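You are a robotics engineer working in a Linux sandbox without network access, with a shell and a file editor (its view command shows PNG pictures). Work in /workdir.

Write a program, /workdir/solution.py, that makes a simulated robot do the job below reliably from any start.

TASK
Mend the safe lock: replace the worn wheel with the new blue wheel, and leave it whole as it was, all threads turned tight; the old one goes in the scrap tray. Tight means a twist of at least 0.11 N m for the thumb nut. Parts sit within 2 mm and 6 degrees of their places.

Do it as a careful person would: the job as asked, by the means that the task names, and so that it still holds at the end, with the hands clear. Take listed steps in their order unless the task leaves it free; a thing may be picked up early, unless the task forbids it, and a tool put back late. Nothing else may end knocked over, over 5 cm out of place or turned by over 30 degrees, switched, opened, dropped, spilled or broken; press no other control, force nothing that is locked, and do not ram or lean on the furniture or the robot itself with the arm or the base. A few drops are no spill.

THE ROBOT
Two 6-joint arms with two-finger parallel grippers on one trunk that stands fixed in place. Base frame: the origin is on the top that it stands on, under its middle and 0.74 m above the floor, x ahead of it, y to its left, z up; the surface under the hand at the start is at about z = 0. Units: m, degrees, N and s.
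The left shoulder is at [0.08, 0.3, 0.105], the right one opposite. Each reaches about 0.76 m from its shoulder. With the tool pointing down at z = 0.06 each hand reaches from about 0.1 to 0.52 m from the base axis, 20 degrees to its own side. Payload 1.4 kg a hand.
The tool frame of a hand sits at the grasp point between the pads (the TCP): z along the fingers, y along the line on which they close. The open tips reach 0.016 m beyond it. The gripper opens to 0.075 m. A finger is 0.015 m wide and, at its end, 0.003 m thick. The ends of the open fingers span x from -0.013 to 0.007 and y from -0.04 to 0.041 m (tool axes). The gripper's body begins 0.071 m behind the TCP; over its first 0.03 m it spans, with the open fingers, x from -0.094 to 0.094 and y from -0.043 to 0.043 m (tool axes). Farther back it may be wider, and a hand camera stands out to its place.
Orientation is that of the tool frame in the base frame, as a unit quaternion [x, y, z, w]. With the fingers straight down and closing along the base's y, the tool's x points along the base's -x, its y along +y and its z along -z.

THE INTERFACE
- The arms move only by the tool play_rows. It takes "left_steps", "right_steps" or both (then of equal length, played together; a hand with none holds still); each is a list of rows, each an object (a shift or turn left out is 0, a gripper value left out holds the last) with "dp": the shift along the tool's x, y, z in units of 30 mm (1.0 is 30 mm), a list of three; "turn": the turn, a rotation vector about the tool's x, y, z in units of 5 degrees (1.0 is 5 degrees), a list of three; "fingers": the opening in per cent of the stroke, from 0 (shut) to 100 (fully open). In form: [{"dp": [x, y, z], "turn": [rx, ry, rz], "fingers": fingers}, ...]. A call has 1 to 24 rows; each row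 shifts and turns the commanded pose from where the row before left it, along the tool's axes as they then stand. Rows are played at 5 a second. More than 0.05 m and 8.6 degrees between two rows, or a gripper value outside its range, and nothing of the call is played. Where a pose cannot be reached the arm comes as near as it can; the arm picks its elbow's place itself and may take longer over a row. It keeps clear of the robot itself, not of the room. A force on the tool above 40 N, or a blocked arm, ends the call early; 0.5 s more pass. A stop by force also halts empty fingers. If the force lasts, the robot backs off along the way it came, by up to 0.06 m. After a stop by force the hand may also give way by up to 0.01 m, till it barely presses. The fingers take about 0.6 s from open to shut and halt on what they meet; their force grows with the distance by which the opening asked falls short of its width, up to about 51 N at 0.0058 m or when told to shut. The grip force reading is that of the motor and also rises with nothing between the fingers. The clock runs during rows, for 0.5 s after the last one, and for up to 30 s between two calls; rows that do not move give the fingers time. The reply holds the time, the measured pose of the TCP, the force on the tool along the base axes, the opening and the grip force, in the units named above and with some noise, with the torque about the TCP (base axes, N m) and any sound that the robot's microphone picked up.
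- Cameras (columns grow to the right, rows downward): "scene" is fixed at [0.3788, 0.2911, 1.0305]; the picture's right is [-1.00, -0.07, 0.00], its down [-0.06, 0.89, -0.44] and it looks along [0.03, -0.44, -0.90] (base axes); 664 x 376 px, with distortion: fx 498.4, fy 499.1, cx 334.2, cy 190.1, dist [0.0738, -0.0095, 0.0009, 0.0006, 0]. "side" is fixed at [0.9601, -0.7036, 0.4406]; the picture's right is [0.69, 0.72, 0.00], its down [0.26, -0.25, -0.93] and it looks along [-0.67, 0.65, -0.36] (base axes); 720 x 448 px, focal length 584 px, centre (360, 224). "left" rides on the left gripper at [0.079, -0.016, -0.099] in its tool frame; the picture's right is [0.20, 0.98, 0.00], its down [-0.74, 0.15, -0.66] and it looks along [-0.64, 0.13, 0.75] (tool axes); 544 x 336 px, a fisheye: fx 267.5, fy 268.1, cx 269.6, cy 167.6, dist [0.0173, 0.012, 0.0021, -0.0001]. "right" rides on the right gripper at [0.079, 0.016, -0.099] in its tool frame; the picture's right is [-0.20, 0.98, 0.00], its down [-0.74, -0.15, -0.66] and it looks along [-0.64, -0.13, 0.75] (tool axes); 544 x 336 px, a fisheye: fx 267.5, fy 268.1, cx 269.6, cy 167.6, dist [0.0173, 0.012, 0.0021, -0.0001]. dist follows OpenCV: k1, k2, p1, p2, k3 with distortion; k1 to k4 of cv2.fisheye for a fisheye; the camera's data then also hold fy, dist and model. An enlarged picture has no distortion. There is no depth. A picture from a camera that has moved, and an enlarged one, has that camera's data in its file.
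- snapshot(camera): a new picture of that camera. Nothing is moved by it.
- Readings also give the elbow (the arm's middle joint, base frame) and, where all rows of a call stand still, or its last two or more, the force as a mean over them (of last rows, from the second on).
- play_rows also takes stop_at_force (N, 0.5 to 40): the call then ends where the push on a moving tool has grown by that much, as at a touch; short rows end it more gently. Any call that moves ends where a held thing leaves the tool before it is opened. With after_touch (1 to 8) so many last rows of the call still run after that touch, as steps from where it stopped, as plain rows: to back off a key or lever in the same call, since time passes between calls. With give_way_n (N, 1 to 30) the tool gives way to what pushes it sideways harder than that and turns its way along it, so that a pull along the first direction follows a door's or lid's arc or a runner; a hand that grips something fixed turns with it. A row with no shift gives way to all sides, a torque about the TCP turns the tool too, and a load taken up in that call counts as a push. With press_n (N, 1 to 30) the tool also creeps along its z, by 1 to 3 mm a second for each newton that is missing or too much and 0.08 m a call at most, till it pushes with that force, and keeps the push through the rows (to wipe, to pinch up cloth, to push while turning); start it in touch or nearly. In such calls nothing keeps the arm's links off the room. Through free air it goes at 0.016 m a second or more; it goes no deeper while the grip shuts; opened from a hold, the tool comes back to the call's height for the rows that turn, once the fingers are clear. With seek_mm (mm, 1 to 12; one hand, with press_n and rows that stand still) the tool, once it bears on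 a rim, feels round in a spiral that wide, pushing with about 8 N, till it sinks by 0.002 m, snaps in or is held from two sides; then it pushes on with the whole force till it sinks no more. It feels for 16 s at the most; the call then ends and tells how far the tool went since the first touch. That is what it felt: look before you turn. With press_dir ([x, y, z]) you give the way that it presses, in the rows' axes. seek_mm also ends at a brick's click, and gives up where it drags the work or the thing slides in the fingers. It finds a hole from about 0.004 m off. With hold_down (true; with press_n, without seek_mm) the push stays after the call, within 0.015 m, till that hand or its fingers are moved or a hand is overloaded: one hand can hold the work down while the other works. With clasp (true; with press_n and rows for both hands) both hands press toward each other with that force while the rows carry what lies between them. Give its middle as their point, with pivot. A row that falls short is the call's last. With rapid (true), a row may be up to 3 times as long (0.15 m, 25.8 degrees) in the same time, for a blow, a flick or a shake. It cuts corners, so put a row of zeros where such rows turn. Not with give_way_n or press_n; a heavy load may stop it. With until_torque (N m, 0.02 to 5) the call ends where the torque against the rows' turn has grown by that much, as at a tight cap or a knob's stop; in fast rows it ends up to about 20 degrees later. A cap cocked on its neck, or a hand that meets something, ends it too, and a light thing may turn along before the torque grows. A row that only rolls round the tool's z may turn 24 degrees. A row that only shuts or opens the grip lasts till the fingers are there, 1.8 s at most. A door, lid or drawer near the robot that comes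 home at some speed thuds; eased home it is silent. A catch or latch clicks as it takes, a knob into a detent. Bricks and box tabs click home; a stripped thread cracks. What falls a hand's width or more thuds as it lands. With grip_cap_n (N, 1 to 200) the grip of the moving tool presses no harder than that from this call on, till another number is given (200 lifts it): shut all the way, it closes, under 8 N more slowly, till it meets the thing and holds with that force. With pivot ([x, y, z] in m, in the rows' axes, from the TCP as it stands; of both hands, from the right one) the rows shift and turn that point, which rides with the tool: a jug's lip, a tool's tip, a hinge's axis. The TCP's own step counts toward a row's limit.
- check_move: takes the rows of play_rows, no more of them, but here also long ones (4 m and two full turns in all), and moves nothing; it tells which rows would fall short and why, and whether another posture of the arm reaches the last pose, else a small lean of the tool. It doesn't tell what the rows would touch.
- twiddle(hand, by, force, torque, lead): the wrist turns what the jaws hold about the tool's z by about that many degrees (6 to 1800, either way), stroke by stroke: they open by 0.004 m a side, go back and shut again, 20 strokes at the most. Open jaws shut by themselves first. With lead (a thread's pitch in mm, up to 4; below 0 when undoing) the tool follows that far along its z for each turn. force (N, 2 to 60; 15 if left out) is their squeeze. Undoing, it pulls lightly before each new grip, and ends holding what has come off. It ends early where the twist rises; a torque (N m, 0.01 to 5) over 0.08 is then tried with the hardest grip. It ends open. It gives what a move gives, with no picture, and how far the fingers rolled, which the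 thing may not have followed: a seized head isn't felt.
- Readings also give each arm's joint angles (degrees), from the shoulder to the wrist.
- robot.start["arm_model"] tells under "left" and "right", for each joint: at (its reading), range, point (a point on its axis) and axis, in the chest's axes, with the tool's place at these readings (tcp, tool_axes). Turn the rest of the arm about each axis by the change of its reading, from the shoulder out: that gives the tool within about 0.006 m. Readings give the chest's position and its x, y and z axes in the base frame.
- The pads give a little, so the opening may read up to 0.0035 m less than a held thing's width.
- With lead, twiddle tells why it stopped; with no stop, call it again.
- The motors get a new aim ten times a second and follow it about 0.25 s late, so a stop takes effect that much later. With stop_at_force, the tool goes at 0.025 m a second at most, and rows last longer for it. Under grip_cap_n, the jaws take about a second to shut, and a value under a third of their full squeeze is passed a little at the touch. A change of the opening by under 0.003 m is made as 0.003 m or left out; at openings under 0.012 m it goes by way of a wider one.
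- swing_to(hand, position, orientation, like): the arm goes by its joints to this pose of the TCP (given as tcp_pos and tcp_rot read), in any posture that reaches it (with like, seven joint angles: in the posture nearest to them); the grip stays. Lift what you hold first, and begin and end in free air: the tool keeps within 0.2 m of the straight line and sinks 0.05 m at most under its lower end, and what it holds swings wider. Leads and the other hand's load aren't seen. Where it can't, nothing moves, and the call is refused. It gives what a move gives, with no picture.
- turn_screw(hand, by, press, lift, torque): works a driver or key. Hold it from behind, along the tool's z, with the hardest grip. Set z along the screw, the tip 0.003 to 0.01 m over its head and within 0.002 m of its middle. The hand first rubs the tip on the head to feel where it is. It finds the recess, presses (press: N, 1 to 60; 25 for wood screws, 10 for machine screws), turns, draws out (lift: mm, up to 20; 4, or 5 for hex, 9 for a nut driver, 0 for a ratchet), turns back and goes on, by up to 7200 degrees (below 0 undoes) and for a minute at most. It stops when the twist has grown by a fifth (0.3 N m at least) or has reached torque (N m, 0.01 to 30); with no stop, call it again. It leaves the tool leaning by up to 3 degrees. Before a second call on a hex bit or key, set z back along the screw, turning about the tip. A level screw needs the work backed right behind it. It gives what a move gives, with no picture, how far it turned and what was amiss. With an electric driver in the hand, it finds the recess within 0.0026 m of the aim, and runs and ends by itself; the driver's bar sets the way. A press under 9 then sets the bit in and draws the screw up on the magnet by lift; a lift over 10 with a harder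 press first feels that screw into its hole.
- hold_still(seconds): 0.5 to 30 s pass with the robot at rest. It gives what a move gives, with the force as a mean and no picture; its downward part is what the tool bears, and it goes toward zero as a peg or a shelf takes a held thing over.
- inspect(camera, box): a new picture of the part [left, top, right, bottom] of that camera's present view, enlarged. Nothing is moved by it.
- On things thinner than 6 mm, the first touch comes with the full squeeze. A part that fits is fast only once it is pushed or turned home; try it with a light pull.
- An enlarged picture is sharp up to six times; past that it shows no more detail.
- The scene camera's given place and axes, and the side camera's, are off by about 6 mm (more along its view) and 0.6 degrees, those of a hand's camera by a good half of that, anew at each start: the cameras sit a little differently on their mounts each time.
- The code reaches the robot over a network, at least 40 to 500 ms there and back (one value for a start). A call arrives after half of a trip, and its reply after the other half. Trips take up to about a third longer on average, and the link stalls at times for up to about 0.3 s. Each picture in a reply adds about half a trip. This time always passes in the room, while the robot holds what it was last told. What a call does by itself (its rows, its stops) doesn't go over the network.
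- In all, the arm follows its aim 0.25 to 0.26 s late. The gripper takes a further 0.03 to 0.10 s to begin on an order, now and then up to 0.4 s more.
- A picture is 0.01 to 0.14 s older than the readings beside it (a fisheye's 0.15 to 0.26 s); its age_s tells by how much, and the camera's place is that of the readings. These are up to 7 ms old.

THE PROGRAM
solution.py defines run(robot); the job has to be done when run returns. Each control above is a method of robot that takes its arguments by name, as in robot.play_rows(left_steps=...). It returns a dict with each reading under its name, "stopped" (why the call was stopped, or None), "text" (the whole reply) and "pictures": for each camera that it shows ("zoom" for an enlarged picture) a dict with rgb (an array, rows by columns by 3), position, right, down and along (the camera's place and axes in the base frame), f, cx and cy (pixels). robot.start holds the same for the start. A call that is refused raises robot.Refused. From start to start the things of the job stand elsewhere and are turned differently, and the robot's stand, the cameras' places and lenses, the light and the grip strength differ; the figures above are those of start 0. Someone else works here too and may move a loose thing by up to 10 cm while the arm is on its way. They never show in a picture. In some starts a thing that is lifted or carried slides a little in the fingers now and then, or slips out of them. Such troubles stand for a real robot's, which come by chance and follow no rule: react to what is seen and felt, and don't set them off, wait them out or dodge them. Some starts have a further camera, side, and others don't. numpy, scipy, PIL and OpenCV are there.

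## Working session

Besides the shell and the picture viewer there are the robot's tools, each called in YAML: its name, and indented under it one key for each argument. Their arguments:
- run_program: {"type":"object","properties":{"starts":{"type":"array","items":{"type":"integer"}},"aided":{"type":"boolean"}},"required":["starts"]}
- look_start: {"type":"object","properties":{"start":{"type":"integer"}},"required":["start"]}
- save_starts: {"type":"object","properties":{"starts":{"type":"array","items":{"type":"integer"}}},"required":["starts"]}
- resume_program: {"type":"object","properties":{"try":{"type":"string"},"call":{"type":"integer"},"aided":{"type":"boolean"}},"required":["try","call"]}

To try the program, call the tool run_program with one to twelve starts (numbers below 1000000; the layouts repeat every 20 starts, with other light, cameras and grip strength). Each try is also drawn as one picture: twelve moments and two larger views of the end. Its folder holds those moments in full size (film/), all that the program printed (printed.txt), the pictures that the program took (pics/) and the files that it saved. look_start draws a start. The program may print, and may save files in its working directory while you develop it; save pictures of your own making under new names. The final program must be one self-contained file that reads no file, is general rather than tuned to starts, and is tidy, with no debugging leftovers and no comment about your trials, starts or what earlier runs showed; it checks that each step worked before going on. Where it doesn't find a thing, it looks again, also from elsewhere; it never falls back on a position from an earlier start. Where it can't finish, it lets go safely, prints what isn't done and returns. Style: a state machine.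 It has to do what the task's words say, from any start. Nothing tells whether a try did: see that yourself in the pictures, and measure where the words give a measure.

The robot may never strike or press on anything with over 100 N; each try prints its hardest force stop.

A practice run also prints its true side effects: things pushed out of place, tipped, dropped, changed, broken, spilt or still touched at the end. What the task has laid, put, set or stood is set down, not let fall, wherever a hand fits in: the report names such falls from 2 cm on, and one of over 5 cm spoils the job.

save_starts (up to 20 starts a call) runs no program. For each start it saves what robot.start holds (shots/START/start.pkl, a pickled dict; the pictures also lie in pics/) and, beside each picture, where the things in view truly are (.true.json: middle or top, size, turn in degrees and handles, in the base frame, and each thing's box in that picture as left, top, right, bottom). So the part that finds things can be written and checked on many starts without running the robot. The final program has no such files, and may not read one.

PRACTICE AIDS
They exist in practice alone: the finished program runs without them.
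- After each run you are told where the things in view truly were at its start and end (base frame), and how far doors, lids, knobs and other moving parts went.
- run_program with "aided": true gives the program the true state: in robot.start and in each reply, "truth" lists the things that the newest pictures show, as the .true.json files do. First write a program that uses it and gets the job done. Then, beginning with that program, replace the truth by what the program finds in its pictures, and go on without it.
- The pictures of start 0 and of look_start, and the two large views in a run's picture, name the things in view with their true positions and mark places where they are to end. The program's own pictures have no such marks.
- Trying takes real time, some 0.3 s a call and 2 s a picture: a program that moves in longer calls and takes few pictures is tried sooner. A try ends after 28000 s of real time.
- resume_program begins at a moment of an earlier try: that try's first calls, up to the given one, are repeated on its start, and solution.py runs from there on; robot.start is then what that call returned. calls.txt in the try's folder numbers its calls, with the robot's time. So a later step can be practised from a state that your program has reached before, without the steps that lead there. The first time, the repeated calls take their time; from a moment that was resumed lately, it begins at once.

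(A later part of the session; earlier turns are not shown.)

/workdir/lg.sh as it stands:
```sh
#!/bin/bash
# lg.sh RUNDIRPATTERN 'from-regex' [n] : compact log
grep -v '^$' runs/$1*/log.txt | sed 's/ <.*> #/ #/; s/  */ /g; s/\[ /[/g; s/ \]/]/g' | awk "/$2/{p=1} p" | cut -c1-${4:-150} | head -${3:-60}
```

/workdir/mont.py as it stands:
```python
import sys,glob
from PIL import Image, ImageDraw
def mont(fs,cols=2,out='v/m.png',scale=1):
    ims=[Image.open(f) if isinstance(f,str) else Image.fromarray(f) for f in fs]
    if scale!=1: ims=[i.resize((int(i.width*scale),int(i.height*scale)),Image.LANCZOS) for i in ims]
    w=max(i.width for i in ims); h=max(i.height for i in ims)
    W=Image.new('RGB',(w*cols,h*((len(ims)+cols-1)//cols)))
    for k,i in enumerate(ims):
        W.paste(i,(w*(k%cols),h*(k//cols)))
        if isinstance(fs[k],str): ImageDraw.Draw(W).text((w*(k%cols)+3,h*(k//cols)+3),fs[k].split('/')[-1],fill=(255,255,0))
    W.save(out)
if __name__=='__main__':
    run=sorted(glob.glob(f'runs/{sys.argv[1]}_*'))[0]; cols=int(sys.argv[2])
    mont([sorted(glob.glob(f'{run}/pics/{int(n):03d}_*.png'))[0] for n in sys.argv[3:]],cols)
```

```bash
cd /workdir; cat src/e_bench.py
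```

```text
# ---------------------------------------------------------------- what lies where

GOOD_SHARE = 0.6
LEVEL = 4 * DEG
SEARCH_SPAN = 0.13
GRID_STEP = 5 * MM
GRID = level_grid((0, 0), 0.45, GRID_STEP, 0.0)


class Bench:
    """What is known of the things on the bench, and the ways of seeing them."""

    def __init__(self, robot):
        self.scene, self.arm = SceneCamera(robot), None
        self.places, self.seated = {}, set()
        self.held = self.in_hand = None
        self.once_bare = False

    def seat(self, part):
        return self.places[BASE] @ part.seat

    def held_pose(self):
        return self.arm.pose() @ self.in_hand

    def view(self, eye, points, subjects=()):
        picture, camera = eye.look(points)
        blockers = [(thing.shape, pose) for thing, pose in self.places.items()
                    if thing not in subjects and thing not in (STAND, TRAY)]
        if eye is self.arm:
            tool = camera @ inverse(eye.mount)
            blockers.append((finger_bodies(eye.opening()), tool))
            if self.held and self.held not in subjects:
                blockers.append((self.held.shape, tool @ self.in_hand))
        return View(picture, camera, blockers)

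    def sight_tool(self, room=10 * MM):
        """Where the tool is believed to be, and where it truly is, going by the lock, which is screwed down."""
        lock = self.places[BASE]
        shape = BASE.shape.joined(*((part.shape, inverse(lock) @ pose)
                                    for part, pose in self.places.items() if part in self.seated))
        view = self.view(self.arm, BASE.cage(lock, room), self.seated | {BASE})
        tool, in_sight = view.pose @ inverse(self.arm.mount), len(view.outline(shape, lock)[0])
        if in_sight < 25 and self.held is HOOD:
            return tool, tool
        slack = (10, 10, 10, 3, 3, 3) if in_sight > 150 else (1.5, 1.5, 1.5, 0.3, 0.3, 0.4)
        match = fit(shape, lock, view, slack)
        if match.share < 0.8 and in_sight > 150:
            guesses = scan(shape, lock, view, room + 15 * MM, 2.5 * MM, np.arange(-6, 7, 3) * DEG, best=3)
            rough = [fit(shape, guess, view, slack, 7 * MM).pose for guess in guesses]
            match = best_of([match] + [fit(shape, pose, view, slack) for pose in rough])
        if match.share < GOOD_SHARE:
            raise Trouble("the hand camera does not make out the lock")
        return tool, lock @ inverse(match.pose) @ tool

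    def see_lock(self, room=10 * MM):
        self.arm.learn(*self.sight_tool(room))

    def see_held(self):
        """Learn how the held part sits between the fingers."""
        part = self.held
        view = self.view(self.arm, part.cage(self.held_pose(), 8 * MM), [part])
        tool, shape = view.pose @ inverse(self.arm.mount), Shape().joined((part.shape, self.in_hand))
        match = fit(shape, tool, view, (3, 1, 2, 0.7, 2, 0.5), 3 * MM)
        if match.share < 0.8:
            pad = frame((0, 0, TIP - 4 * MM))
            for pivot, slide in itertools.product((0, -8, 8, -16, 16), (0, 3)):
                guess = tool @ pad @ frame((0, 0, slide * MM), turn((0, pivot * DEG, 0))) @ inverse(pad)
                other = fit(shape, guess, view, (4, 1, 4, 0.7, 6, 0.5), 4 * MM)
                match = other if other.count > 1.1 * match.count else match
        if match.share < 0.5:
            raise Trouble(f"the {part.name} does not sit in the fingers as it should")
        spin = 0.0 if part.notch is None else notch_turn(view, match.pose @ self.in_hand, part)
        self.in_hand = inverse(tool) @ match.pose @ self.in_hand @ upright((0, 0, 0), spin)
        if abs(spin) > 10 * DEG:
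            raise Trouble(f"the notch of the {part.name} lies elsewhere than thought")

    def recognise(self, thing, guess, eye, span, any_turn=False, least=GOOD_SHARE):
        """Look for the thing within span of the guess, and note its place if it is there."""
        view = self.view(eye, thing.cage(guess, span + any_turn * (thing.radius - thing.width / 2)), [thing])
        step = max(span / 16, thing.radius / 35, 0.6 * MM)

        def best_near(start, sway):
            slack = (5, 5, 4 if eye is self.arm else 10, sway, sway, 5 if thing.period else 0.01)
            return best_of(fit(thing.shape, pose, view, slack, 2 * MM + step)
                           for pose in scan(thing.shape, start, view, span, step, thing.yaws(step, any_turn), best=2))

        match = best_near(upright(guess[:3, 3], yaw_of(guess)), 0.7)
        if tilt_of(guess) > LEVEL:
            aslant = best_near(guess, 4)
            match = aslant if aslant.share > match.share + 0.08 else match
        pose, share, count = match
        if share < least or count < 0.35 * len(view.outline(thing.shape, pose, clipped=False)[0]):
            return False
        if eye is not self.arm:
            sight = pose[:3, 3] - view.pose[:3, 3]
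            pose = shifted(pose, sight * (guess[2, 3] - pose[2, 3]) / sight[2])
        elif thing.notch is not None:
            pose = pose @ upright((0, 0, 0), notch_turn(view, pose, thing))
        self.places[thing] = pose if tilt_of(pose) > LEVEL and eye is self.arm else upright(pose[:3, 3], yaw_of(pose))
        return True

    def orient_lock(self, lock, eye):
        """The lock's pose with its x toward the bolt, or None if the picture does not tell which end that is."""
        view, votes = self.view(eye, CLOSED_LOCK.cage(lock, 10 * MM)), 0
        lock = fit(CLOSED_LOCK.shape, lock, view, (10, 10, 10, 1, 1, 2)).pose
        view.blockers = [(HOOD.shape, lock @ HOOD.seat)] + [(nut.shape, lock @ nut.seat) for nut in NUTS]
        ends = {1: lock, -1: lock @ upright((0, 0, 0), np.pi)}
        for way, pose in ends.items():
            bolt, screws = view.hits(Shape(BOLT), pose), view.hits(Shape(*SCREWS[:2]), pose)
            if len(bolt) >= 6 and bolt.mean() > 0.5:
                votes += way
            elif len(bolt) >= 6 and bolt.mean() < 0.25 and screws.sum() > 0.6 * len(screws):
                votes -= way
        return ends.get(np.sign(votes))

    def see(self, thing, span=10 * MM):
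        return self.recognise(thing, self.places[thing], self.arm, span)

    def search(self, thing, eye, centre, span):
        """Look over the whole bench round the centre, then closely at the likeliest patches."""
        view = self.view(eye, level_grid(centre, span, span / 2, 0.0).reshape(-1, 3))
        found = patches(view, thing.tint, thing.patch, centre + UP * thing.height, span)
        yaw = yaw_of(self.places.get(BASE, np.eye(4)))
        return any(self.recognise(thing, upright(point - UP * thing.height, yaw), eye, 0.55 * thing.radius, True)
                   for point in found[:4])

    def look_round(self, thing, eye):
        """Look for a thing that was moved or has dropped: on the bench or on the lock, level or aslant."""
        last, lock = self.places[thing], self.places[BASE][:3, 3]
        centre, step = last[:3, 3] * (1, 1, 0), max(2 * MM, thing.radius / 14)
        view = self.view(eye, level_grid(centre, SEARCH_SPAN, SEARCH_SPAN / 2, 0.0).reshape(-1, 3), [thing])
        areas = [(centre + UP * 4 * MM, SEARCH_SPAN, 6)]
        if eye is self.arm and length(centre - lock) < SEARCH_SPAN:
            areas += [(lock + UP * level * MM, 70 * MM, 2) for level in (20, 36, 52)]
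        leans = [np.zeros(3)] + [turn(UP * k * 60 * DEG) @ (25 * DEG, 0, 0) for k in range(6 * (eye is self.arm))]
        sway = 15 if eye is self.arm else 0.7
        slack, matches = (8, 8, 8, sway, sway, 8 if thing.period else 0.01), []
        for middle, span, count in areas:
            for pose in scan(thing.shape, upright(middle, yaw_of(last)), view, span, step, thing.yaws(step, True), count):
                rough = best_of(fit(thing.shape, pose @ frame(axes=turn(lean)), view, slack, 5 * MM) for lean in leans)
                matches.append(fit(thing.shape, rough.pose, view, slack, 3 * MM))
        others = [pose[:3, 3] for other, pose in self.places.items() if isinstance(other, Part) and other is not thing]
        for pose, share, _ in sorted(matches, key=lambda match: -match.count * match.share)[:4]:
            if eye is not self.arm:
                sight = pose[:3, 3] - view.pose[:3, 3]
                pose = shifted(pose, -sight * pose[2, 3] / sight[2])
            taken = any(length((pose[:3, 3] - other) * (1, 1, 2)) < 8 * MM for other in others)
            if share > 0.5 and pose[2, 3] > -6 * MM and not taken and self.recognise(thing, pose, eye, 5 * MM, least=0.7):
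                return True
        return False

    def work_area(self):
        """The grid's points, and which of them lie in front of the lock and in easy reach."""
        points = carry(self.places[BASE], GRID)
        return points, (GRID[..., 1] < 15 * MM) & (length(points) > 0.15) & (abs(self.arm.reach(points) - 0.32) < 0.115)

    def see_bare(self):
        """Which points of the grid have the bench's own colour just now."""
        points, area = self.work_area()
        view = self.view(self.scene, points[area])
        pixels = view.project(points)
        tones = cv2.GaussianBlur(np.log(view.sample(pixels) + 8), (0, 0), 1)
        tones -= np.median(tones[area & view.inside(pixels)], axis=0)
        light = tones.mean(-1)
        bare = view.inside(pixels) & (length(tones - light[..., None]) < 0.11) & (light > -0.6) & (light < 0.3)
        self.once_bare = self.once_bare | bare
        return bare

    def free_spots(self, part):
        """Bare places for the part, the handiest first; all lie between things that stand on the bench."""
        points, usable = self.work_area()
        standing = [self.arm.pivots[0], self.arm.pivots[0] * (1, -1, 1)]
        for thing in BASE, TRAY, STAND:
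            standing.extend(thing.cage(self.places[thing], 0))
        standing = carry(inverse(self.places[BASE]), standing)
        usable &= ((GRID >= standing.min(0)) & (GRID <= standing.max(0)))[..., :2].all(-1)
        room_now, room_once = (cv2.distanceTransform(mask.astype(np.uint8), cv2.DIST_L2, 5) * GRID_STEP
                               for mask in (self.see_bare(), self.once_bare))
        usable &= room_once > part.radius
        for thing, pose in self.places.items():
            usable &= thing.distance(pose, points) > part.radius + 20 * MM
        cost = length(GRID) + 0.3 * (room_now < part.radius)
        return points[usable][np.argsort(cost[usable])]
```

```bash
cd /workdir; cat src/f_hands.py
```

```text
# ---------------------------------------------------------------- handling

CLEAR_HEIGHT = 80 * MM
JAW_ROOM = 14 * MM
FULL_GRIP = 200
LIGHT_GRIP = 10
STROKE_SWING = 16 * DEG
TIGHT = 0.11
MOST_DRIFT = np.repeat([3.5 * MM, 2 * DEG], 3)


class Hand:
    """The working arm's ways of handling the parts. A grasp is the part's pose in the tool's frame."""

    def __init__(self, arm, bench):
        self.arm, self.bench, self.drift = arm, bench, np.zeros(6)

    # -- choosing

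    def is_clear(self, part, tool):
        """Whether the fingers can open and shut round the part there without touching anything else."""
        rims = np.vstack([carry(pose, thing.shape.rims()) for thing, pose in self.bench.places.items() if thing is not part])
        rims = rims[rims[:, 2] > carry(tool, (0, 0, TIP))[2] + 3 * MM]
        return not len(rims) or finger_bodies(part.width, JAW_ROOM).gap(carry(inverse(tool), rims)) > 3 * MM

    def suits(self, part, grasp, pose, margin=1 * DEG):
        """Whether the part can be taken from that pose, or brought to it, in this grasp."""
        arm, tool = self.arm, pose @ inverse(grasp)
        in_lock = BASE.distance(self.bench.places[BASE], pose[:3, 3]) == 0
        lift = in_lock * (max(part.entry, POST_TOP) - part.seat[2, 3])
        return (abs(arm.roll(tool)) < 112 * DEG - margin and abs(tool[2, 1]) < LEVEL and self.is_clear(part, tool)
                and all(arm.margin(shifted(tool, UP * height)) > margin for height in (0, lift + 15 * MM))
                and not (length(tool[:2, 3]) < 0.16 and arm.fouls_robot(tool)))

    def choose_grasp(self, part, *poses):
        """The most upright grasp that suits all these poses of the part, or None."""
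        turns = [0] if part.period else sorted(range(-90, 90, 6), key=abs)
        for lean, margin in (0, 4), (6, 4), (0, 1), (-6, 2), (12, 2), (-12, 2), (20, 2), (-20, 2), (30, 2), (-30, 2):
            tips = UP * (part.hold + 6 * MM * abs(np.sin(lean * DEG)))
            for degrees, back in itertools.product(turns, (0, 180)):
                grasp = inverse(tool_at(tips, (degrees + back) * DEG, lean * DEG))
                if all(self.suits(part, grasp, pose, margin * DEG) for pose in poses):
                    return grasp
        return None

    def choose_spot(self, part, avoid=()):
        """A pose on the bare bench to which the held part can go, and from which it can be fitted."""
        arm, bench = self.arm, self.bench
        home = self.choose_grasp(part, bench.seat(part))
        tried = list(avoid)
        for point in bench.free_spots(part):
            if all(length(point - other) > 18 * MM for other in tried):
                tried.append(point)
                for swing in 0, 30, -30, 60, -60, 90, -90, 135, -135, 180:
                    pose = upright(point, yaw_of(bench.places[BASE]) + swing * DEG)
                    if all(self.suits(part, grasp, pose, 4 * DEG) for grasp in (bench.in_hand, home)):
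                        return pose
        raise Trouble(f"there is no room on the bench for the {part.name}")

    def choose_strokes(self, tips):
        """The tool's poses over the widest clockwise stroke that the arm can make round a nut."""
        arm, best = self.arm, []
        for lean in 0, 8, -8, 16:
            poses = [tool_at(tips, arm.bearing(tips) + roll * DEG, lean * DEG) for roll in np.arange(112.5, -113, -7.5)]
            for fine, run in itertools.groupby(poses, lambda pose: arm.margin(shifted(pose, UP * 10 * MM)) > 1.5 * DEG):
                best = max(best, list(run) if fine else [], key=len)
            if len(best) > 18:
                break
        if len(best) < 6:
            raise Trouble("a thumb nut is out of the arm's reach")
        spare = max(0, len(best) - 24) // 2
        return best[spare:spare + 24]

    # -- moving

    def lowest(self, tool):
        bench = self.bench
        tips = carry(tool, (0, 0, TIP))[2]
        return min(tips, carry(tool @ bench.in_hand, bench.held.foot)[:, 2].min()) if bench.held else tips

    def raised(self, tool):
        return shifted(tool, UP * max(0, CLEAR_HEIGHT - self.lowest(tool)))

    def rise(self):
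        self.arm.move(self.raised(self.arm.goal), stride=8 * MM)

    def travel(self, goal, **options):
        """Go to the goal, if need be over the top of everything on the bench."""
        arm, way = self.arm, difference(goal, self.arm.goal)
        if length(way[:2]) > 12 * MM or length(way[3:]) > 8 * DEG:
            self.rise()
            arm.move(self.raised(goal), **options)
        arm.move(goal, stride=10 * MM, **options)

    def holds(self, part):
        return abs(self.arm.opening() - part.width + 1.5 * MM) < 3 * MM

    def hover(self, part, grasp, height):
        """Bring the open fingertips this high over the part's top."""
        tool = shifted(self.bench.places[part] @ inverse(grasp), UP * (part.height - part.hold + height))
        self.travel(shifted(tool, UP * 8 * MM), opening=part.width + JAW_ROOM)
        self.arm.settle(tool, 2 * MM, 2 * MM)

    def take(self, part, grasp):
        arm, bench = self.arm, self.bench
        tool = bench.places[part] @ inverse(grasp)
        arm.settle(shifted(tool, UP * (part.height - part.hold + 3 * MM)))
        arm.move(shifted(tool, -UP * 3 * MM * (part is SPACER)), stride=3 * MM)
        if arm.pose()[2, 3] > tool[2, 3] + 2.5 * MM:
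            arm.shift(-UP * 2 * MM)
        arm.relax()
        arm.grip(0, grip_cap_n=FULL_GRIP)
        if not self.holds(part):
            arm.grip(part.width + JAW_ROOM)
            raise Trouble(f"the fingers missed the {part.name}")
        self.now_holding(part, bench.places[part])

    def now_holding(self, part, pose):
        bench = self.bench
        bench.held, bench.in_hand = part, inverse(self.arm.pose()) @ pose
        bench.in_hand[1, 3] = 0
        bench.seated.discard(part)
        del bench.places[part]

    def lower(self, distance, push):
        """Bring the held part down by that distance and push a little beyond; tells how far it is short."""
        arm = self.arm
        level = arm.pose()[2, 3] - distance
        arm.shift(UP * (level - push - arm.goal[2, 3]), stride=3 * MM)
        return arm.pose()[2, 3] - level

    def let_go(self):
        arm, bench, part = self.arm, self.bench, self.bench.held
        arm.relax()
        pose = bench.held_pose()
        arm.grip(part.width + JAW_ROOM)
        bench.places[part], bench.held = upright(pose[:3, 3], yaw_of(pose)), None
        arm.shift(UP * (part.height - part.hold + 10 * MM))

    def set_down(self, pose):
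        """Lay the held part on the bench; tells whether it got there."""
        arm, bench = self.arm, self.bench
        self.travel(shifted(pose, UP * 14 * MM) @ inverse(bench.in_hand))
        bench.see_held()
        arm.settle(shifted(pose, UP * 10 * MM) @ inverse(bench.in_hand), 3 * MM, 3 * MM)
        if self.lower(bench.held_pose()[2, 3], 6 * MM) > 7 * MM:
            return False
        self.let_go()
        return True

    def thread_on(self, part):
        """Bring the held part's hole onto its post or stud; tells whether it went on.

        Where it lands on top instead, the camera tells how far the hand drifts on its way down,
        and later attempts spread out in a spiral.
        """
        arm, bench = self.arm, self.bench
        seat, sideways = bench.seat(part), np.array([1, 1, 0, 0, 0, 1])

        def over(height, aside=0):
            pose = shifted(seat, UP * (part.entry + height - seat[2, 3]) + aside)
            return nudged(pose, -self.drift) @ inverse(bench.in_hand)

        first = max(10 * MM, (BASE.height + 8 * MM - part.entry) * (part is HOOD))
        self.travel(over(first))
        arm.settle(over(first), 2 * MM, 3 * MM)
        bench.see_lock()
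        bench.see_held()
        arm.settle(over(first), 1.2 * MM, 3 * MM)
        for attempt in range(14):
            aside = turn(UP * attempt * 137.5 * DEG) @ (0.6 * MM * max(0, attempt - 1) ** 0.5, 0, 0)
            arm.move(over(9 * MM), stride=4 * MM)
            arm.settle(over(6 * MM, aside), across=0.5 * MM)
            start = difference(arm.pose(), over(6 * MM))
            if self.lower(bench.held_pose()[2, 3] - part.entry, 7 * MM) < -3 * MM:
                return True
            miss = difference(bench.sight_tool()[1] @ bench.in_hand, seat) - start
            self.drift = np.clip(self.drift + 0.65 * miss * sideways, -MOST_DRIFT, MOST_DRIFT)
            arm.move(over(6 * MM), stride=4 * MM)
            bench.see_held()
        self.drift = np.zeros(6)
        return False

    def lay_in_tray(self):
        """Set the held wheel on the tray's floor, leaning the hand outward as far as its reach asks for."""
        arm, bench, part = self.arm, self.bench, self.bench.held
        spot = carry(bench.places[TRAY], UP * TRAY_FLOOR)
        spot -= turn(UP * arm.bearing(spot)) @ (20 * MM, 0, 0)
        tool = self.leaning_over(spot + UP * 20 * MM)
        tool = shifted(tool, UP * (spot[2] - self.lowest(tool)))
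        self.travel(shifted(tool, UP * (TRAY.height + 12 * MM)))
        was = bench.places[TRAY]
        if not bench.see(TRAY, 30 * MM):
            return False
        tool = shifted(tool, bench.places[TRAY][:3, 3] - was[:3, 3])
        arm.move(shifted(tool, UP * (TRAY.height + 12 * MM)), shifted(tool, UP * 15 * MM), stride=8 * MM)
        self.lower(arm.pose()[2, 3] - tool[2, 3], 5 * MM)
        self.let_go()
        bench.places[part][2, 3] = bench.places[TRAY][2, 3] + TRAY_FLOOR
        return True

    def viewpoints(self, point):
        """Poses high over the bench, in front of the lock, from which the hand camera sees the point."""
        arm, lock = self.arm, self.bench.places[BASE]
        for swing in 0, 50, -50, 100, -100:
            yaw = arm.bearing(point) + swing * DEG
            away = (point - turn(UP * yaw) @ (50 * MM, 0, 0) - arm.pivots[0]) * (1, 1, 0)
            tips = arm.pivots[0] * (1, 1, 0) + unit(away) * np.clip(length(away), 0.21, 0.37) + UP * 0.1
            tool = tool_at(tips, yaw)
            if length(tips[:2]) > 0.15 and carry(inverse(lock), tips)[1] < 30 * MM and arm.margin(tool) > DEG:
                yield tool

    def leaning_over(self, point):
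        """The most upright pose of the tool with the fingertips at the point."""
        for lean in range(0, 52, 2):
            tool = tool_at(point, self.arm.bearing(point), lean * DEG)
            if self.arm.margin(tool) > 3 * DEG:
                return tool
        raise Trouble("that place is out of the arm's reach")

    # -- thumb nuts

    def reach_for_nut(self, nut, tool):
        """Bring the open fingers round the nut, at this pose of a stroke."""
        arm, opening = self.arm, nut.width + JAW_ROOM
        if length(arm.goal[:3, 3] - tool[:3, 3]) > 12 * MM:
            above = shifted(tool, UP * 18 * MM)
            self.travel(above, opening=opening)
            arm.settle(above, 2 * MM, 2 * MM)
            self.bench.see_lock()
            arm.settle(above, 1.5 * MM, 2 * MM)
        arm.move(tool, stride=4 * MM, swing=STROKE_SWING, rapid=True)
        arm.settle(tool, 1.2 * MM, 1.5 * MM, tries=3)

    def pinch_nut(self, nut, force):
        self.arm.grip(0, grip_cap_n=force)
        if not self.holds(nut):
            self.unpinch_nut(nut)
            raise Trouble(f"the fingers missed the {nut.name}")

    def unpinch_nut(self, nut):
        self.arm.relax()
        self.arm.grip(nut.width + JAW_ROOM)

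    def comes_free(self):
        """Pull lightly at the pinched nut; tells whether it came along."""
        arm, start = self.arm, self.arm.goal
        level = arm.pose()[2, 3]
        arm.shift(UP * 8 * MM)
        if arm.pose()[2, 3] > level + 4 * MM:
            return True
        arm.move(start, stride=8 * MM)
        return False
```

```bash
cd /workdir; cat src/g_job.py; cat dbg.py tools.py
```

```text
# ---------------------------------------------------------------- the job

ASIDE, SCRAP, LOCK = "laid aside", "put in the scrap tray", "fitted"
STEPS = ([(part, ASIDE) for part in (*NUTS, HOOD, CAM, RED_WHEEL, SPACER)] + [(WORN_WHEEL, SCRAP)]
         + [(part, LOCK) for part in (NEW_WHEEL, SPACER, RED_WHEEL, CAM, HOOD, *NUTS)])
SPARES = (NEW_WHEEL, STAND.height), (TRAY, 0.0)
TROUBLES_PER_STEP = 16
MOST_TURNING = 12 * 360 * DEG


class Job:
    """A state machine: each state is a method that does its work, checks it, and returns the next state."""

    def __init__(self, robot):
        self.arms = [Arm(robot, side) for side in ("left", "right")]
        self.bench = Bench(robot)
        self.arm = self.hand = None
        self.steps, self.troubles, self.astray = list(STEPS), 0, False
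        self.threaded, self.turned, self.idle_twist = set(NUTS), {}, [0.0]
        self.resume = self.find_lock

    @property
    def part(self):
        return self.steps[0][0]

    @property
    def destination(self):
        return self.steps[0][1]

    # -- getting ready

    def find_lock(self):
        """Look with the scene camera; if that does not do, again with one hand after the other drawn back."""
        lock = self.spot_lock()
        for arm in self.arms:
            if lock is None:
                start = arm.goal
                self.draw_back(arm)
                lock = self.spot_lock()
                arm.move(start, stride=15 * MM)
        if lock is None:
            raise Trouble("the lock is not made out")
        bench = self.bench
        bench.places[BASE] = upright(lock[:3, 3] * (1, 1, 0), yaw_of(lock))
        for part, destination in STEPS:
            if destination != LOCK:
                bench.places[part] = bench.seat(part)
                bench.seated.add(part)
        return self.choose_arm

    def spot_lock(self):
        bench = self.bench
        if not bench.search(CLOSED_LOCK, bench.scene, np.array([0.35, 0.0, 0.0]), 0.55):
            return None
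        lock = bench.places.pop(CLOSED_LOCK)
        oriented = bench.orient_lock(lock, bench.scene)
        return None if oriented is None else upright(lock[:3, 3], yaw_of(oriented))

    @staticmethod
    def draw_back(arm):
        arm.regain_aim()
        arm.shift((-0.13, 0, 0), stride=15 * MM)

    def choose_arm(self):
        """The nearer arm works, unless it stands behind the lock, where the leaflet is in its way."""
        bench, lock = self.bench, self.bench.places[BASE]
        self.arms.sort(key=lambda arm: arm.reach(lock[:3, 3]) + 0.5 * max(0, carry(inverse(lock), arm.pivots[0])[1]))
        self.arm = bench.arm = self.arms[0]
        self.hand = Hand(self.arm, bench)
        bench.see_bare()
        self.draw_back(self.arm)
        for thing, level in SPARES:
            bench.search(thing, bench.scene, lock[:3, 3] + UP * level, 0.45)
        self.home, self.resume = self.arm.goal, self.check_camera
        return self.check_camera

    def check_camera(self):
        """Turn the hand till its fingertips stand out well from what lies behind them."""
        arm, tries = self.arm, []
        for degrees in 0, 50, 90, -50, -90:
            swing = turn(UP * degrees * DEG * np.sign(self.home[1, 3]))
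            arm.move(frame(self.home[:3, 3], swing @ self.home[:3, :3]), opening=FULL_OPENING)
            tries.append(arm.find_mount())
            if tries[-1][1] > 0.9:
                break
        mount, share = max(tries, key=lambda one: one[1])
        if share < GOOD_SHARE:
            raise Trouble("the hand camera does not make out the fingertips")
        arm.mount, self.resume = mount, self.check_arm
        return self.check_arm

    def check_arm(self):
        """Look at the lock from several places to learn how far the readings are off, and feel the joints' friction."""
        arm, lock = self.arm, self.bench.places[BASE]
        along = min(yaw_of(lock), yaw_of(lock) + np.pi, key=lambda yaw: abs(wrapped(yaw - arm.bearing(lock[:3, 3]))))
        for back, swing, height, room in (45, 0, 100, 55), (20, 25, 90, 20), (0, -20, 85, 10), (0, 0, 90, 10):
            tool = tool_at(carry(upright(lock[:3, 3], along), np.array([-back, 0, height]) * MM), along + swing * DEG)
            arm.move(tool)
            arm.ease_to(tool)
            self.bench.see_lock(room * MM)
        arm.find_friction()
        self.resume = self.find_spares
        return self.find_spares

    def find_spares(self):
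        bench, lock = self.bench, self.bench.places[BASE][:3, 3]
        for thing, level in SPARES:
            if thing not in bench.places:
                self.hunt(thing, lock, lambda thing, eye: bench.search(thing, eye, lock + UP * level, 0.45))
        bench.places[STAND] = upright(bench.places[NEW_WHEEL][:3, 3] * (1, 1, 0))
        idle = self.arms[1]
        if length(idle.goal[:2, 3] - bench.places[TRAY][:2, 3]) < 0.25:
            idle.regain_aim()
            idle.shift(UP * 0.12, stride=15 * MM)
        self.resume = self.next_move
        return self.next_move

    def hunt(self, thing, centre, look):
        """Look for the thing with both cameras, with the hand where it is and then at other places."""
        self.hand.rise()
        for tool in [None, *self.hand.viewpoints(centre), self.home]:
            if tool is not None:
                self.hand.travel(tool, opening=None if self.bench.held else FULL_OPENING)
            if any(look(thing, eye) for eye in (self.arm, self.bench.scene)):
                return
        raise Trouble(f"the {thing.name} is nowhere to be seen")

    def find_again(self, thing):
        self.hunt(thing, self.bench.places[thing][:3, 3], self.bench.look_round)

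    # -- one part after the other

    def next_move(self):
        if not self.steps:
            return self.withdraw
        if self.part in self.threaded:
            return self.loosen if self.destination == ASIDE else self.run_down
        if not self.bench.held:
            return self.find_part if self.astray else self.approach
        if self.destination == SCRAP:
            return self.scrap
        fits = self.destination == LOCK and self.hand.suits(self.part, self.bench.in_hand, self.bench.seat(self.part), 0.2 * DEG)
        return self.insert if fits else self.lay_aside

    def step_done(self):
        print(f"{self.part.name}: {self.destination}")
        self.steps.pop(0)
        self.troubles = 0
        return self.next_move

    def strokes(self):
        return self.hand.choose_strokes(carry(self.bench.seat(self.part), UP * 6 * MM))

    def loosen(self):
        arm, hand, nut, stroke = self.arm, self.hand, self.part, self.strokes()[::-1]
        while self.turned.get(nut, 0) < MOST_TURNING:
            hand.reach_for_nut(nut, stroke[0])
            hand.pinch_nut(nut, FULL_GRIP)
            arm.move(*stroke[1::2], stroke[-1], swing=STROKE_SWING, rapid=True)
            self.turned[nut] = self.turned.get(nut, 0) + 7.5 * DEG * (len(stroke) - 1)
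            if hand.comes_free():
                self.threaded.remove(nut)
                hand.now_holding(nut, upright(carry(arm.pose(), (0, 0, TIP)) - UP * 1.5 * MM, yaw_of(self.bench.seat(nut))))
                hand.rise()
                self.bench.see_held()
                return self.next_move
            hand.unpinch_nut(nut)
        self.turned[nut] = 0
        raise Trouble(f"the {nut.name} does not come off")

    def grasp(self):
        """A grasp in which the part can go straight to its seat; failing that, any in which it can be taken."""
        hand, part, pose = self.hand, self.part, self.bench.places[self.part]
        for poses in (pose, self.bench.seat(part)), (pose,):
            grasp = hand.choose_grasp(part, *poses)
            if grasp is not None:
                return grasp
        raise Trouble(f"the fingers cannot get at the {part.name}")

    def approach(self):
        """Make sure from a safe height that the part lies where it was last seen."""
        hand, bench, part = self.hand, self.bench, self.part
        if part not in bench.seated:
            hand.travel(hand.raised(bench.places[part] @ inverse(self.grasp())), opening=part.width + JAW_ROOM)
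            if not bench.see(part, 16 * MM):
                return self.find_part
        return self.pick

    def find_part(self):
        bench, part = self.bench, self.part
        bench.seated.discard(part)
        self.astray = True
        self.find_again(part)
        self.astray, foot = False, bench.places[part][:3, 3]
        if self.destination == SCRAP and TRAY.distance(bench.places[TRAY], foot) == 0:
            return self.step_done
        if length(foot[:2] - bench.seat(part)[:2, 3]) < 4 * MM and foot[2] < part.entry:
            bench.seated.add(part)
            self.threaded |= {part} & set(NUTS)
        raise Trouble(f"the {part.name} lay elsewhere than expected")

    def pick(self):
        hand, bench, part = self.hand, self.bench, self.part
        expected, grasp = bench.places[part], self.grasp()
        hand.hover(part, grasp, 8 * MM)
        if part in bench.seated:
            bench.see_lock()
        if not bench.see(part):
            return self.find_part
        if length(difference(bench.places[part], expected)[3:]) > 5 * DEG:
            raise Trouble(f"the {part.name} is turned otherwise than thought")
        hand.take(part, grasp)
        hand.rise()
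        bench.see_held()
        return self.next_move

    def lay_aside(self):
        hand, bench, part, taken = self.hand, self.bench, self.part, []
        while not hand.set_down(pose := hand.choose_spot(part, taken)):
            taken.append(pose[:3, 3])
            hand.rise()
        if not bench.see(part):
            raise Trouble(f"the {part.name} is not where it was laid")
        return self.step_done if self.destination == ASIDE else self.next_move

    def scrap(self):
        hand, bench, part = self.hand, self.bench, self.part
        if not hand.lay_in_tray():
            self.find_again(TRAY)
            raise Trouble("the scrap tray is not where it was")
        hand.rise()
        if not bench.see(part, 25 * MM) or TRAY.distance(bench.places[TRAY], bench.places[part][:3, 3]) > 0:
            raise Trouble(f"the {part.name} is not seen in the tray")
        return self.step_done

    def insert(self):
        arm, hand, bench, part = self.arm, self.hand, self.bench, self.part
        if not hand.thread_on(part):
            raise Trouble(f"the {part.name} does not go on")
        if part in NUTS:
            return self.start_thread
        if hand.lower(bench.held_pose()[2, 3] - part.seat[2, 3], 4 * MM) > 2.5 * MM:
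            raise Trouble(f"the {part.name} sticks on its way down")
        hand.let_go()
        bench.seated.add(part)
        return self.check_seat

    def check_seat(self):
        bench, part = self.bench, self.part
        yaw = yaw_of(bench.places[part])
        bench.places[part] = upright(bench.seat(part)[:3, 3], yaw)
        self.arm.ease_to(self.arm.goal)
        bench.see_lock()
        if not bench.see(part, 4 * MM):
            raise Trouble(f"the {part.name} is not seen in its place")
        off = difference(bench.places[part], bench.seat(part))
        if length(off[:3]) > 1.8 * MM or (part is not SPACER and abs(off[5]) > 3.5 * DEG):
            raise Trouble(f"the {part.name} sits {length(off[:3]) / MM:.1f} mm and {off[5] / DEG:.1f} degrees off")
        return self.step_done

    def start_thread(self):
        """Press the nut lightly on the thread and give it its first turn before letting go."""
        arm, hand, bench, nut = self.arm, self.hand, self.bench, self.part
        hand.lower(bench.held_pose()[2, 3] - nut.seat[2, 3] - 5 * MM, 3 * MM)
        axis = frame(bench.seat(nut)[:3, 3])
        twists = [axis @ upright((0, 0, 0), -k * 7.5 * DEG) @ inverse(axis) @ arm.goal for k in range(1, 21)]
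        arm.move(*itertools.takewhile(lambda tool: arm.margin(tool) > 1.5 * DEG, twists), swing=8 * DEG)
        hand.let_go()
        bench.seated.add(nut)
        self.threaded.add(nut)
        return self.run_down

    def run_down(self):
        """Turn the nut as far as it was undone, in a grip so light that it slips once the nut is down."""
        arm, hand, nut, stroke = self.arm, self.hand, self.part, self.strokes()
        self.idle_twist = []
        for _ in range(int(np.ceil(max(self.turned[nut], 2 * np.pi) / (7.5 * DEG * (len(stroke) - 1))))):
            hand.reach_for_nut(nut, stroke[0])
            hand.pinch_nut(nut, LIGHT_GRIP)
            arm.move(*(shifted(tool, -UP * MM) for tool in (*stroke[1::2], stroke[-1])), swing=STROKE_SWING, rapid=True)
            self.idle_twist.append(arm.twist())
            hand.unpinch_nut(nut)
        self.turned[nut] = 0
        self.bench.places[nut] = self.bench.seat(nut)
        return self.tighten

    def tighten(self):
        """Turn in small steps with the full grip till the twist has grown well past what counts as tight."""
        arm, hand, nut, stroke = self.arm, self.hand, self.part, self.strokes()
        idle = np.median(self.idle_twist)
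        for _ in range(4):
            hand.reach_for_nut(nut, stroke[0])
            hand.pinch_nut(nut, FULL_GRIP)
            twists = []
            for tool in arm.route(stroke[0], stroke[-1], 1.0, 4 * DEG):
                arm.move(tool, swing=2 * DEG)
                twists.append(arm.twist() - idle)
                if len(twists) > 3 and twists[-1] > 2 * TIGHT and twists[-2] > TIGHT:
                    break
            hand.unpinch_nut(nut)
            if np.sort(twists)[-2:].mean() > 1.5 * TIGHT:
                print(f"{nut.name}: turned with {max(twists):.2f} N m")
                return self.check_nut
        raise Trouble(f"the {nut.name} does not get tight")

    def check_nut(self):
        bench, nut = self.bench, self.part
        self.arm.shift(UP * 16 * MM)
        bench.see_lock()
        if not bench.see(nut, 4 * MM) or bench.places[nut][2, 3] > nut.seat[2, 3] + 1.8 * MM:
            raise Trouble(f"the {nut.name} is not seen down on the hood")
        return self.step_done

    # -- endings and mishaps

    def withdraw(self):
        self.hand.travel(self.home, opening=FULL_OPENING)
        print("The lock is mended.")

    def recover(self):
        """Get the hand into free air, and take note if a part has left it."""
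        arm, bench = self.arm, self.bench
        if arm:
            part = bench.held
            if part and not self.hand.holds(part):
                bench.places[part] = upright(bench.held_pose()[:3, 3] * (1, 1, 0), yaw_of(bench.held_pose()))
                bench.held, self.astray = None, True
            if not bench.held:
                arm.grip(self.part.width + JAW_ROOM)
            self.hand.rise()
            arm.regain_aim()
        return self.resume

    def give_up(self):
        for part, destination in self.steps:
            print(f"Not done: the {part.name} is not {destination}.")
        try:
            if self.bench.held:
                self.hand.set_down(self.hand.choose_spot(self.bench.held))
            if self.arm:
                self.hand.travel(self.home)
        except Trouble as trouble:
            print(f"The hand stays where it is: {trouble}.")


def run(robot):
    job = Job(robot)
    state = job.find_lock
    while state:
        try:
            state = state()
        except (Trouble, robot.Refused) as trouble:
            print(f"Trouble: {trouble}.")
            job.troubles += 1
            state = job.recover if job.troubles <= TROUBLES_PER_STEP else job.give_up
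"""dev wrapper: runs lib.run with logging; pickles the job at each state for resuming."""
import sys,os,pickle,copyreg,time,traceback,functools
os.environ['OMP_NUM_THREADS']=os.environ['OPENBLAS_NUM_THREADS']='1'
sys.path.insert(0,'/workdir')
import numpy as np, cv2
cv2.setNumThreads(1)
import lib
from lib import *
import tools
np.set_printoptions(suppress=True,linewidth=200,precision=1)
THINGS=[*NUTS,HOOD,CAM,SPACER,RED_WHEEL,WORN_WHEEL,NEW_WHEEL,BASE,CLOSED_LOCK,TRAY,STAND]
def thing(i): return THINGS[i]
for c in (Thing,Part): copyreg.pickle(c,lambda t:(thing,(THINGS.index(t),)))
def six(d): return np.r_[d[:3]/MM,d[3:]/DEG]
class Proxy:
    def __init__(s,r,n=0): s.r,s.n,s.t,s.truth,s.pic,s.start,s.Refused=r,n,0,[],0,r.start,r.Refused
    def __reduce__(s): return (int,())
    def __getattr__(s,k):
        f=getattr(s.r,k)
        def call(**kw):
            s.n+=1; out=f(**kw); s.t=out.get('t',s.t); s.truth=out.get('truth',s.truth); s.pic+=bool(out.get('pictures'))
            extra={k:v for k,v in out.items() if not k.startswith(('right','left','chest','stop')) and k not in('pictures','text','t','truth') and v}
            if extra: print('   !',s.n,extra)
            return out
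        return call
NOTE=[""]; R=None; FITS=[]; VIEWS=[]
def tru(part=None):
    key={'outer thumb nut':'nut','bolt-side thumb nut':'nut','drive cam':'cam'}.get(part.name,part.name) if part else ''
    return ' '.join(f"<{t['name'][:6]} {np.array(t['centre'])*1000} y{t.get('yaw')} t{t.get('tilt')}>" for t in R.truth if 'centre' in t and key in t['name'] and not any(w in t['name'] for w in('box','leaflet')))
def wrap(cls,name,after):
    f=getattr(cls,name)
    @functools.wraps(f)
    def g(self,*a,**k):
        n0=len(FITS); before=after(self,None,None,a,True); out='raised'
        try: out=f(self,*a,**k); return out
        finally: after(self,out,before,a,False,FITS[n0:])
    setattr(cls,name,g)
def best(fits): 
    m=best_of(fits) if fits else None; note,NOTE[0]=NOTE[0],''
    return f'{m.share:.2f}/{m.count}'+(f'x{len(fits)}' if len(fits)>2 else '')+' '+note if m else '-'
def install():
    fit0=lib.fit
    def fit(shape,guess,view,*a):
        m=fit0(shape,guess,view,*a); FITS.append(m); VIEWS[:]=max(VIEWS*(bool(VIEWS) and VIEWS[0][0] is view)+[(view,shape,m.pose,m.count*m.share)],key=lambda x:x[3]),; return m
    view0=Bench.view; os.makedirs('vw',exist_ok=True)
    def view(b,eye,points,subjects=()):
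        v=view0(b,eye,points,subjects); a=b.arm
        pickle.dump(dict(jpg=cv2.imencode('.jpg',v.image.astype(np.uint8),[1,96])[1],f=v.f,centre=v.centre,pose=v.pose,hand=eye is a,subjects=list(subjects),places=b.places,seated=b.seated,held=b.held,in_hand=b.in_hand,mount=a and a.mount,opening=a and a.opening(),state=STATE[0],truth=R.truth),open(f'vw/{R.n}.pkl','wb'))
        return v
    Bench.view=view
    lib.fit=fit
    notch0=lib.notch_turn
    def notch(*a):
        out=notch0(*a); NOTE[0]=f'n{out/DEG:.1f}'; return out
    lib.notch_turn=notch
    def shot(tag):
        if VIEWS:
            v,s,p,_=VIEWS[0]; cv2.imwrite(f'bad_{R.n}_{tag}.jpg',tools.draw(v,(s,p))[...,::-1])
    def lock(b,out,before,a,pre,fits=()):
        if pre: return
        ok=not isinstance(out,str)
        print(f'    lock {best(fits)}',six(difference(out[1],out[0])) if ok else out,*(('held-seat',six(difference(out[1]@b.in_hand,b.seat(b.held)))) if ok and b.held else ()),f'#{R.n}')
        out='' if ok else out
        if out=='raised' or max(m.share for m in fits)<.72: shot('lock')
    def held(b,out,before,a,pre,fits=()):
        if pre: return b.in_hand
        print(f'    held {best(fits)}',six(difference(b.in_hand,before)),f'#{R.n}')
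        if out=='raised' or max(m.share for m in fits)<.7: shot('held')
    def rec(b,out,before,a,pre,fits=()):
        if pre: return
        th=a[0]; p=b.places.get(th)
        print(f'    see {th.name[:9]} {type(a[2]).__name__[:3]} {out} {best(fits)}',*((p[:3,3]/MM,f'y{yaw_of(p)/DEG:.1f} t{tilt_of(p)/DEG:.0f}','d',six(difference(p,a[1]))[:3]) if out is True else (a[1][:3,3]/MM,)),tru(th),f'#{R.n}')
        if out is not True or max(m.share for m in fits)<.7: shot('see')
    def lower(h,out,before,a,pre,fits=()):
        if pre: return
        b=h.bench; print('    lower',*(('drift',six(h.drift)[[0,1,5]]) if a[1]==7*MM else ()),np.array(a)/MM,'short',out if out=='raised' else round(out/MM,1),'at',b.held_pose()[:3,3]/MM,'F',h.arm.reply[h.arm.side+'_force'])
    def grip(a,out,before,args,pre,fits=()):
        if not pre and args[0]==0 and STATE[0] not in('loosen','run_down'): print('    grip',round(a.opening()/MM,1),'tips',carry(a.pose(),(0,0,TIP))/MM,'h',round(heading(a.pose())/DEG),'tilt',round(tilt_of(a.pose())/DEG),'F',a.reply[a.side+'_force'])
    def free(h,out,before,a,pre,fits=()):
        if pre: return print(f'{h.arm.twist():.2f}',end=' ')
        if out: print('free')
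    def unpinch(h,out,before,a,pre,fits=()):
        if pre and STATE[0]!='loosen': print(f'{h.arm.twist():.2f}',end=' ')
    def friction(a,out,before,args,pre,fits=()):
        if not pre: print('    drag',(a.drag/DEG*10).round(),'droop',(a.droop/DEG*10).round(),'offs',a.offsets[:6]/DEG,a.offsets[6:]/MM)
    def mount(a,out,before,args,pre,fits=()):
        if not pre: print('    mount',best(fits),(out[0]-a.read_mount)[:3,3]/MM)
    for c,n,f in((Bench,'sight_tool',lock),(Bench,'see_held',held),(Bench,'recognise',rec),(Hand,'lower',lower),(Arm,'grip',grip),(Hand,'comes_free',free),(Hand,'unpinch_nut',unpinch),(Arm,'find_friction',friction),(Arm,'find_mount',mount)): wrap(c,n,f)
    hits0=View.hits
    def hits(v,*a):
        h=hits0(v,*a); print('    hits',h.sum(),len(h)); return h
    View.hits=hits
    twist0=Arm.twist
    def twist(a):
        v=twist0(a)
        if STATE[0]=='tighten': print(v,end=',')
        return v
    Arm.twist=twist
STATE=['']
def main(robot,saved=None,stop=None,prepare=None,most=6):
    global R
    install(); R=Proxy(robot); screen=sys.stdout; sys.stdout=open('log.txt','w',buffering=1)
    if saved:
        job,name,R.n=pickle.load(open(saved,'rb')); job.bench.scene.robot=R; reply=R.hold_still(seconds=0.5)
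        for a in job.arms: a.robot,a.reply=R,reply
        state=getattr(job,name); job.hand.__dict__.setdefault('drift',np.zeros(6)); job.__dict__.setdefault('astray',False)
    else: job=Job(R); state=job.find_lock
    if prepare: state=prepare(job,R) or state
    os.makedirs('st',exist_ok=True)
    while state:
        STATE[0]=name=state.__name__
        if name not in('next_move','step_done'):
            print(f'\n[{name} {job.steps[0][0].name if job.steps else ""}] t={R.t:.0f} call={R.n} cpu={time.process_time():.0f}'.lstrip('\n' if name not in('tighten','check_nut') else ''),flush=True)
            for a in job.arms: a.lens=dict(a.lens,rgb=np.zeros(a.lens['rgb'].shape[:2],bool)); a.reply={k:v for k,v in a.reply.items() if k!='pictures'}
            job.bench.scene.lens=dict(job.bench.scene.lens,rgb=np.zeros(job.bench.scene.lens['rgb'].shape[:2],bool))
            pickle.dump((job,name,R.n),open(f'st/{R.n}.pkl','wb'))
            if stop and stop(job,name): break
        try: state=state()
        except (Trouble,robot.Refused) as t:
            print(f'TROUBLE: {t} (call {R.n})'); job.troubles+=1
            state=job.recover if job.troubles<=most else None
        except Exception: traceback.print_exc(file=sys.stdout); break
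    np.set_printoptions(precision=1); print('END t',R.t,'calls',R.n); R.snapshot(camera='scene'); print(tru())
    sys.stdout=screen; L=open('log.txt').read().split('\n')
    print(*[l[:130] for l in L if l.startswith(('TROUBLE','END','Trace'))][-7:],sep='\n')
    return job
import pickle,glob,json
from lib import *
from mont import mont
np.set_printoptions(suppress=True,linewidth=170,precision=1)
def load(n,s='*'): return pickle.load(open(sorted(glob.glob(f'/workdir/runs/{n:03d}_start{s}'))[0]+'/log.pkl','rb'))
def readpose(r,h): return frame(r[h+'_tcp_pos'],Rotation.from_quat(r[h+'_tcp_rot']).as_matrix())
def draw(view,*items,scale=1):
    im=cv2.resize(view.image.clip(0,255).astype(np.uint8),None,fx=scale,fy=scale,interpolation=cv2.INTER_CUBIC)
    for shape,pose in items:
        pts,pix,n,t=view.outline(shape,pose)
        if not len(pts): continue
        m,s=view.steps(pix,n,t,2.0)
        for p,mm,ss in zip(pix,m,s):
            c=(0,255,0) if ss>.085 and abs(mm)<1.3 else (255,0,255)
            cv2.circle(im,tuple(np.round(((p+.5)*scale-.5)*16).astype(int)),14,c,-1,cv2.LINE_AA,4)
    return im
def six(d): return np.r_[d[:3]/MM,d[3:]/DEG]
def bundle(shape,obs,names=None,fixed=(),reach=3.0):
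    """obs: list of (view,pose). Linear BA of per-prism dx,dy,dtop,dlow,growx,growy (mm). fixed: (prism,param) pairs"""
    K=len(shape.pieces); H=np.eye(6*K)*0.05; b=np.zeros(6*K); N=np.zeros(K)
    for i,j in fixed: H[6*i+j,6*i+j]+=1e8
    data=[]
    for view,pose in obs:
        pts,pix,n,t=view.outline(shape,pose); m,s=view.steps(pix,n,t,reach); w=np.clip((s-.05)/.12,0,1)
        g=np.stack([((view.project(carry(pose,pts+1e-5*e))-pix)*n).sum(1) for e in np.eye(3)],1)/1e-5*MM
        Jp=np.c_[g,np.cross(pts*10,g)]; J=np.zeros((len(pts),6*K)); best=np.full(len(pts),1e9)
        for k,(at,pr) in enumerate(shape.pieces):
            l=carry(inverse(at),pts); d=length(l[:,None,:2]-pr.outline[None]); j=d.argmin(1)
            dd=d.min(1)+10*np.maximum(0,np.maximum(l[:,2]-pr.high,pr.low-l[:,2])); sel=(dd<best)&(dd<0.004); best[sel]=dd[sel]
            gl=g@at[:3,:3]; nn=pr.normals[j]; box=len(np.unique(pr.normals,axis=0))==4
            row=np.c_[gl[:,0],gl[:,1],gl[:,2]*(abs(l[:,2]-pr.high)<1e-6),gl[:,2]*(abs(l[:,2]-pr.low)<1e-6)*(pr.high>pr.low),
                      gl[:,0]*np.sign(l[:,0]-pr.outline[:,0].mean())*(abs(l[:,0]-pr.outline[:,0].mean())>np.ptp(pr.outline[:,0])/2-1e-5) if box else (gl[:,:2]*nn).sum(1), gl[:,1]*np.sign(l[:,1]-pr.outline[:,1].mean())*(abs(l[:,1]-pr.outline[:,1].mean())>np.ptp(pr.outline[:,1])/2-1e-5)*box]
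            J[sel]=0; J[sel,6*k:6*k+6]=row[sel]
        data.append([J,Jp,m,w,np.zeros(6)])
    x=np.zeros(6*K)
    for sc in (3,2,1,.7,.6,.6):
        HH=H.copy(); bb=b.copy(); keep=[]
        for J,Jp,m,w,y in data:
            ww=w/(1+((m-J@x-Jp@y)/sc)**2)**2
            A=np.linalg.inv(Jp.T@(Jp*ww[:,None])+1e-4*np.eye(6)); B=J.T@(Jp*ww[:,None])
            HH+=J.T@(J*ww[:,None])-B@A@B.T; bb+=J.T@(ww*m)-B@A@(Jp.T@(ww*m)); keep.append((A,ww))
        x=np.linalg.solve(HH,bb)
        for d,(A,ww) in zip(data,keep): d[4]=A@(d[1].T@(ww*(d[2]-d[0]@x)))
    sd=np.sqrt(np.diag(np.linalg.inv(HH)))
    for k in range(K):
        pr=shape.pieces[k][1]
        print(k,'at',carry(shape.pieces[k][0],np.r_[pr.outline.mean(0),pr.high])*1000,'r',round(np.ptp(pr.outline[:,0])*500,1),' d:',' '.join(f'{nm}={v:+.2f}' for nm,v,s in zip(('x','y','top','low','gx','gy'),x[6*k:],sd[6*k:]) if 1e-3<s<.5))
def pic(path):
    d=json.load(open(path[:-4]+'.json')); d['rgb']=cv2.imread(path)[...,::-1]; return d
def picview(path,blockers=()): p=pic(path); return View(p,camera_pose(p),blockers)

def vw(run,call):
    """a saved view with its blockers, and the record"""
    d=pickle.load(open(glob.glob(f'/workdir/runs/{run}*/vw/{call}.pkl')[0],'rb'))
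    bl=[(t.shape,p) for t,p in d['places'].items() if t not in d['subjects'] and t not in (STAND,TRAY)]
    if d['hand']:
        d['tool']=tool=d['pose']@inverse(d['mount']); bl.append((finger_bodies(d['opening']),tool))
        if d['held'] and d['held'] not in d['subjects']: bl.append((d['held'].shape,tool@d['in_hand']))
    return View(dict(rgb=cv2.imdecode(d['jpg'],1),f=d['f'],cx=d['centre'][0]+.5,cy=d['centre'][1]+.5),d['pose'],bl),d
```

```bash
cd /workdir; ./lg.sh 028 'insert outer' 40 170 | head -50; ./lg.sh 028 'approach outer' 40 170 | head -40; ls runs/028*/vw | sort -n | tail -12 | tr '\n' ' '; ls runs/028*/st | sort -n | tail -12 | tr '\n' ' '
```

```text
[approach outer thumb nut] t=996 call=638 cpu=25
 see outer thu Arm True 0.93/128 [218.1 142.2 0.2] y-89.5 t0 d [-1.6 -0.1 -1.] #642
[pick outer thumb nut] t=1000 call=642 cpu=26
 see outer thu Arm True 0.94/128 [217.8 143.6 1.1] y-89.5 t0 d [-0.3 1.4 0.9] #646
 grip 23.5 tips [217.8 144. 6.9] h -90 tilt 0 F [0.4, 0.6, -0.3]
TROUBLE: the arm was stopped: stopped in row 6 (left hand): the held thing left the tool; the commanded pose is now the measured one (call 652)
[recover outer thumb nut] t=1014 call=652 cpu=26
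[find_part outer thumb nut] t=1017 call=655 cpu=26
 see outer thu Arm True 0.94/131x4 [386.5 28.3 36.3] y-87.7 t39 d [5.7 5.7 -5.5] #658
TROUBLE: the outer thumb nut lay elsewhere than expected (call 658)
[recover outer thumb nut] t=1018 call=658 cpu=29
[approach outer thumb nut] t=1023 call=661 cpu=29
TROUBLE: the fingers cannot get at the outer thumb nut (call 661)
[recover outer thumb nut] t=1023 call=661 cpu=29
[approach outer thumb nut] t=1026 call=664 cpu=29
TROUBLE: the fingers cannot get at the outer thumb nut (call 664)
[recover outer thumb nut] t=1026 call=664 cpu=29
[approach outer thumb nut] t=1028 call=667 cpu=29
TROUBLE: the fingers cannot get at the outer thumb nut (call 667)
[recover outer thumb nut] t=1028 call=667 cpu=29
[approach outer thumb nut] t=1031 call=670 cpu=29
TROUBLE: the fingers cannot get at the outer thumb nut (call 670)
[recover outer thumb nut] t=1031 call=670 cpu=29
[approach outer thumb nut] t=1033 call=673 cpu=29
TROUBLE: the fingers cannot get at the outer thumb nut (call 673)
END t 1033.2 calls 673
<green [300. 80. 14.] y-90.0 t0> <blue w [300. 80. 25.] y-90.0 t0> <red wh [300. 80. 37.] y-91.0 t0> <drive [300. 80. 44.] y-90.0 t0> <lock h [300. 80. 30.] y-90.0 t0> <t
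594.pkl 600.pkl 607.pkl 608.pkl 623.pkl 624.pkl 637.pkl 638.pkl 642.pkl 646.pkl 657.pkl 658.pkl 620.pkl 635.pkl 638.pkl 642.pkl 652.pkl 655.pkl 658.pkl 661.pkl 664.pkl 667.pkl 670.pkl 673.pkl 
```

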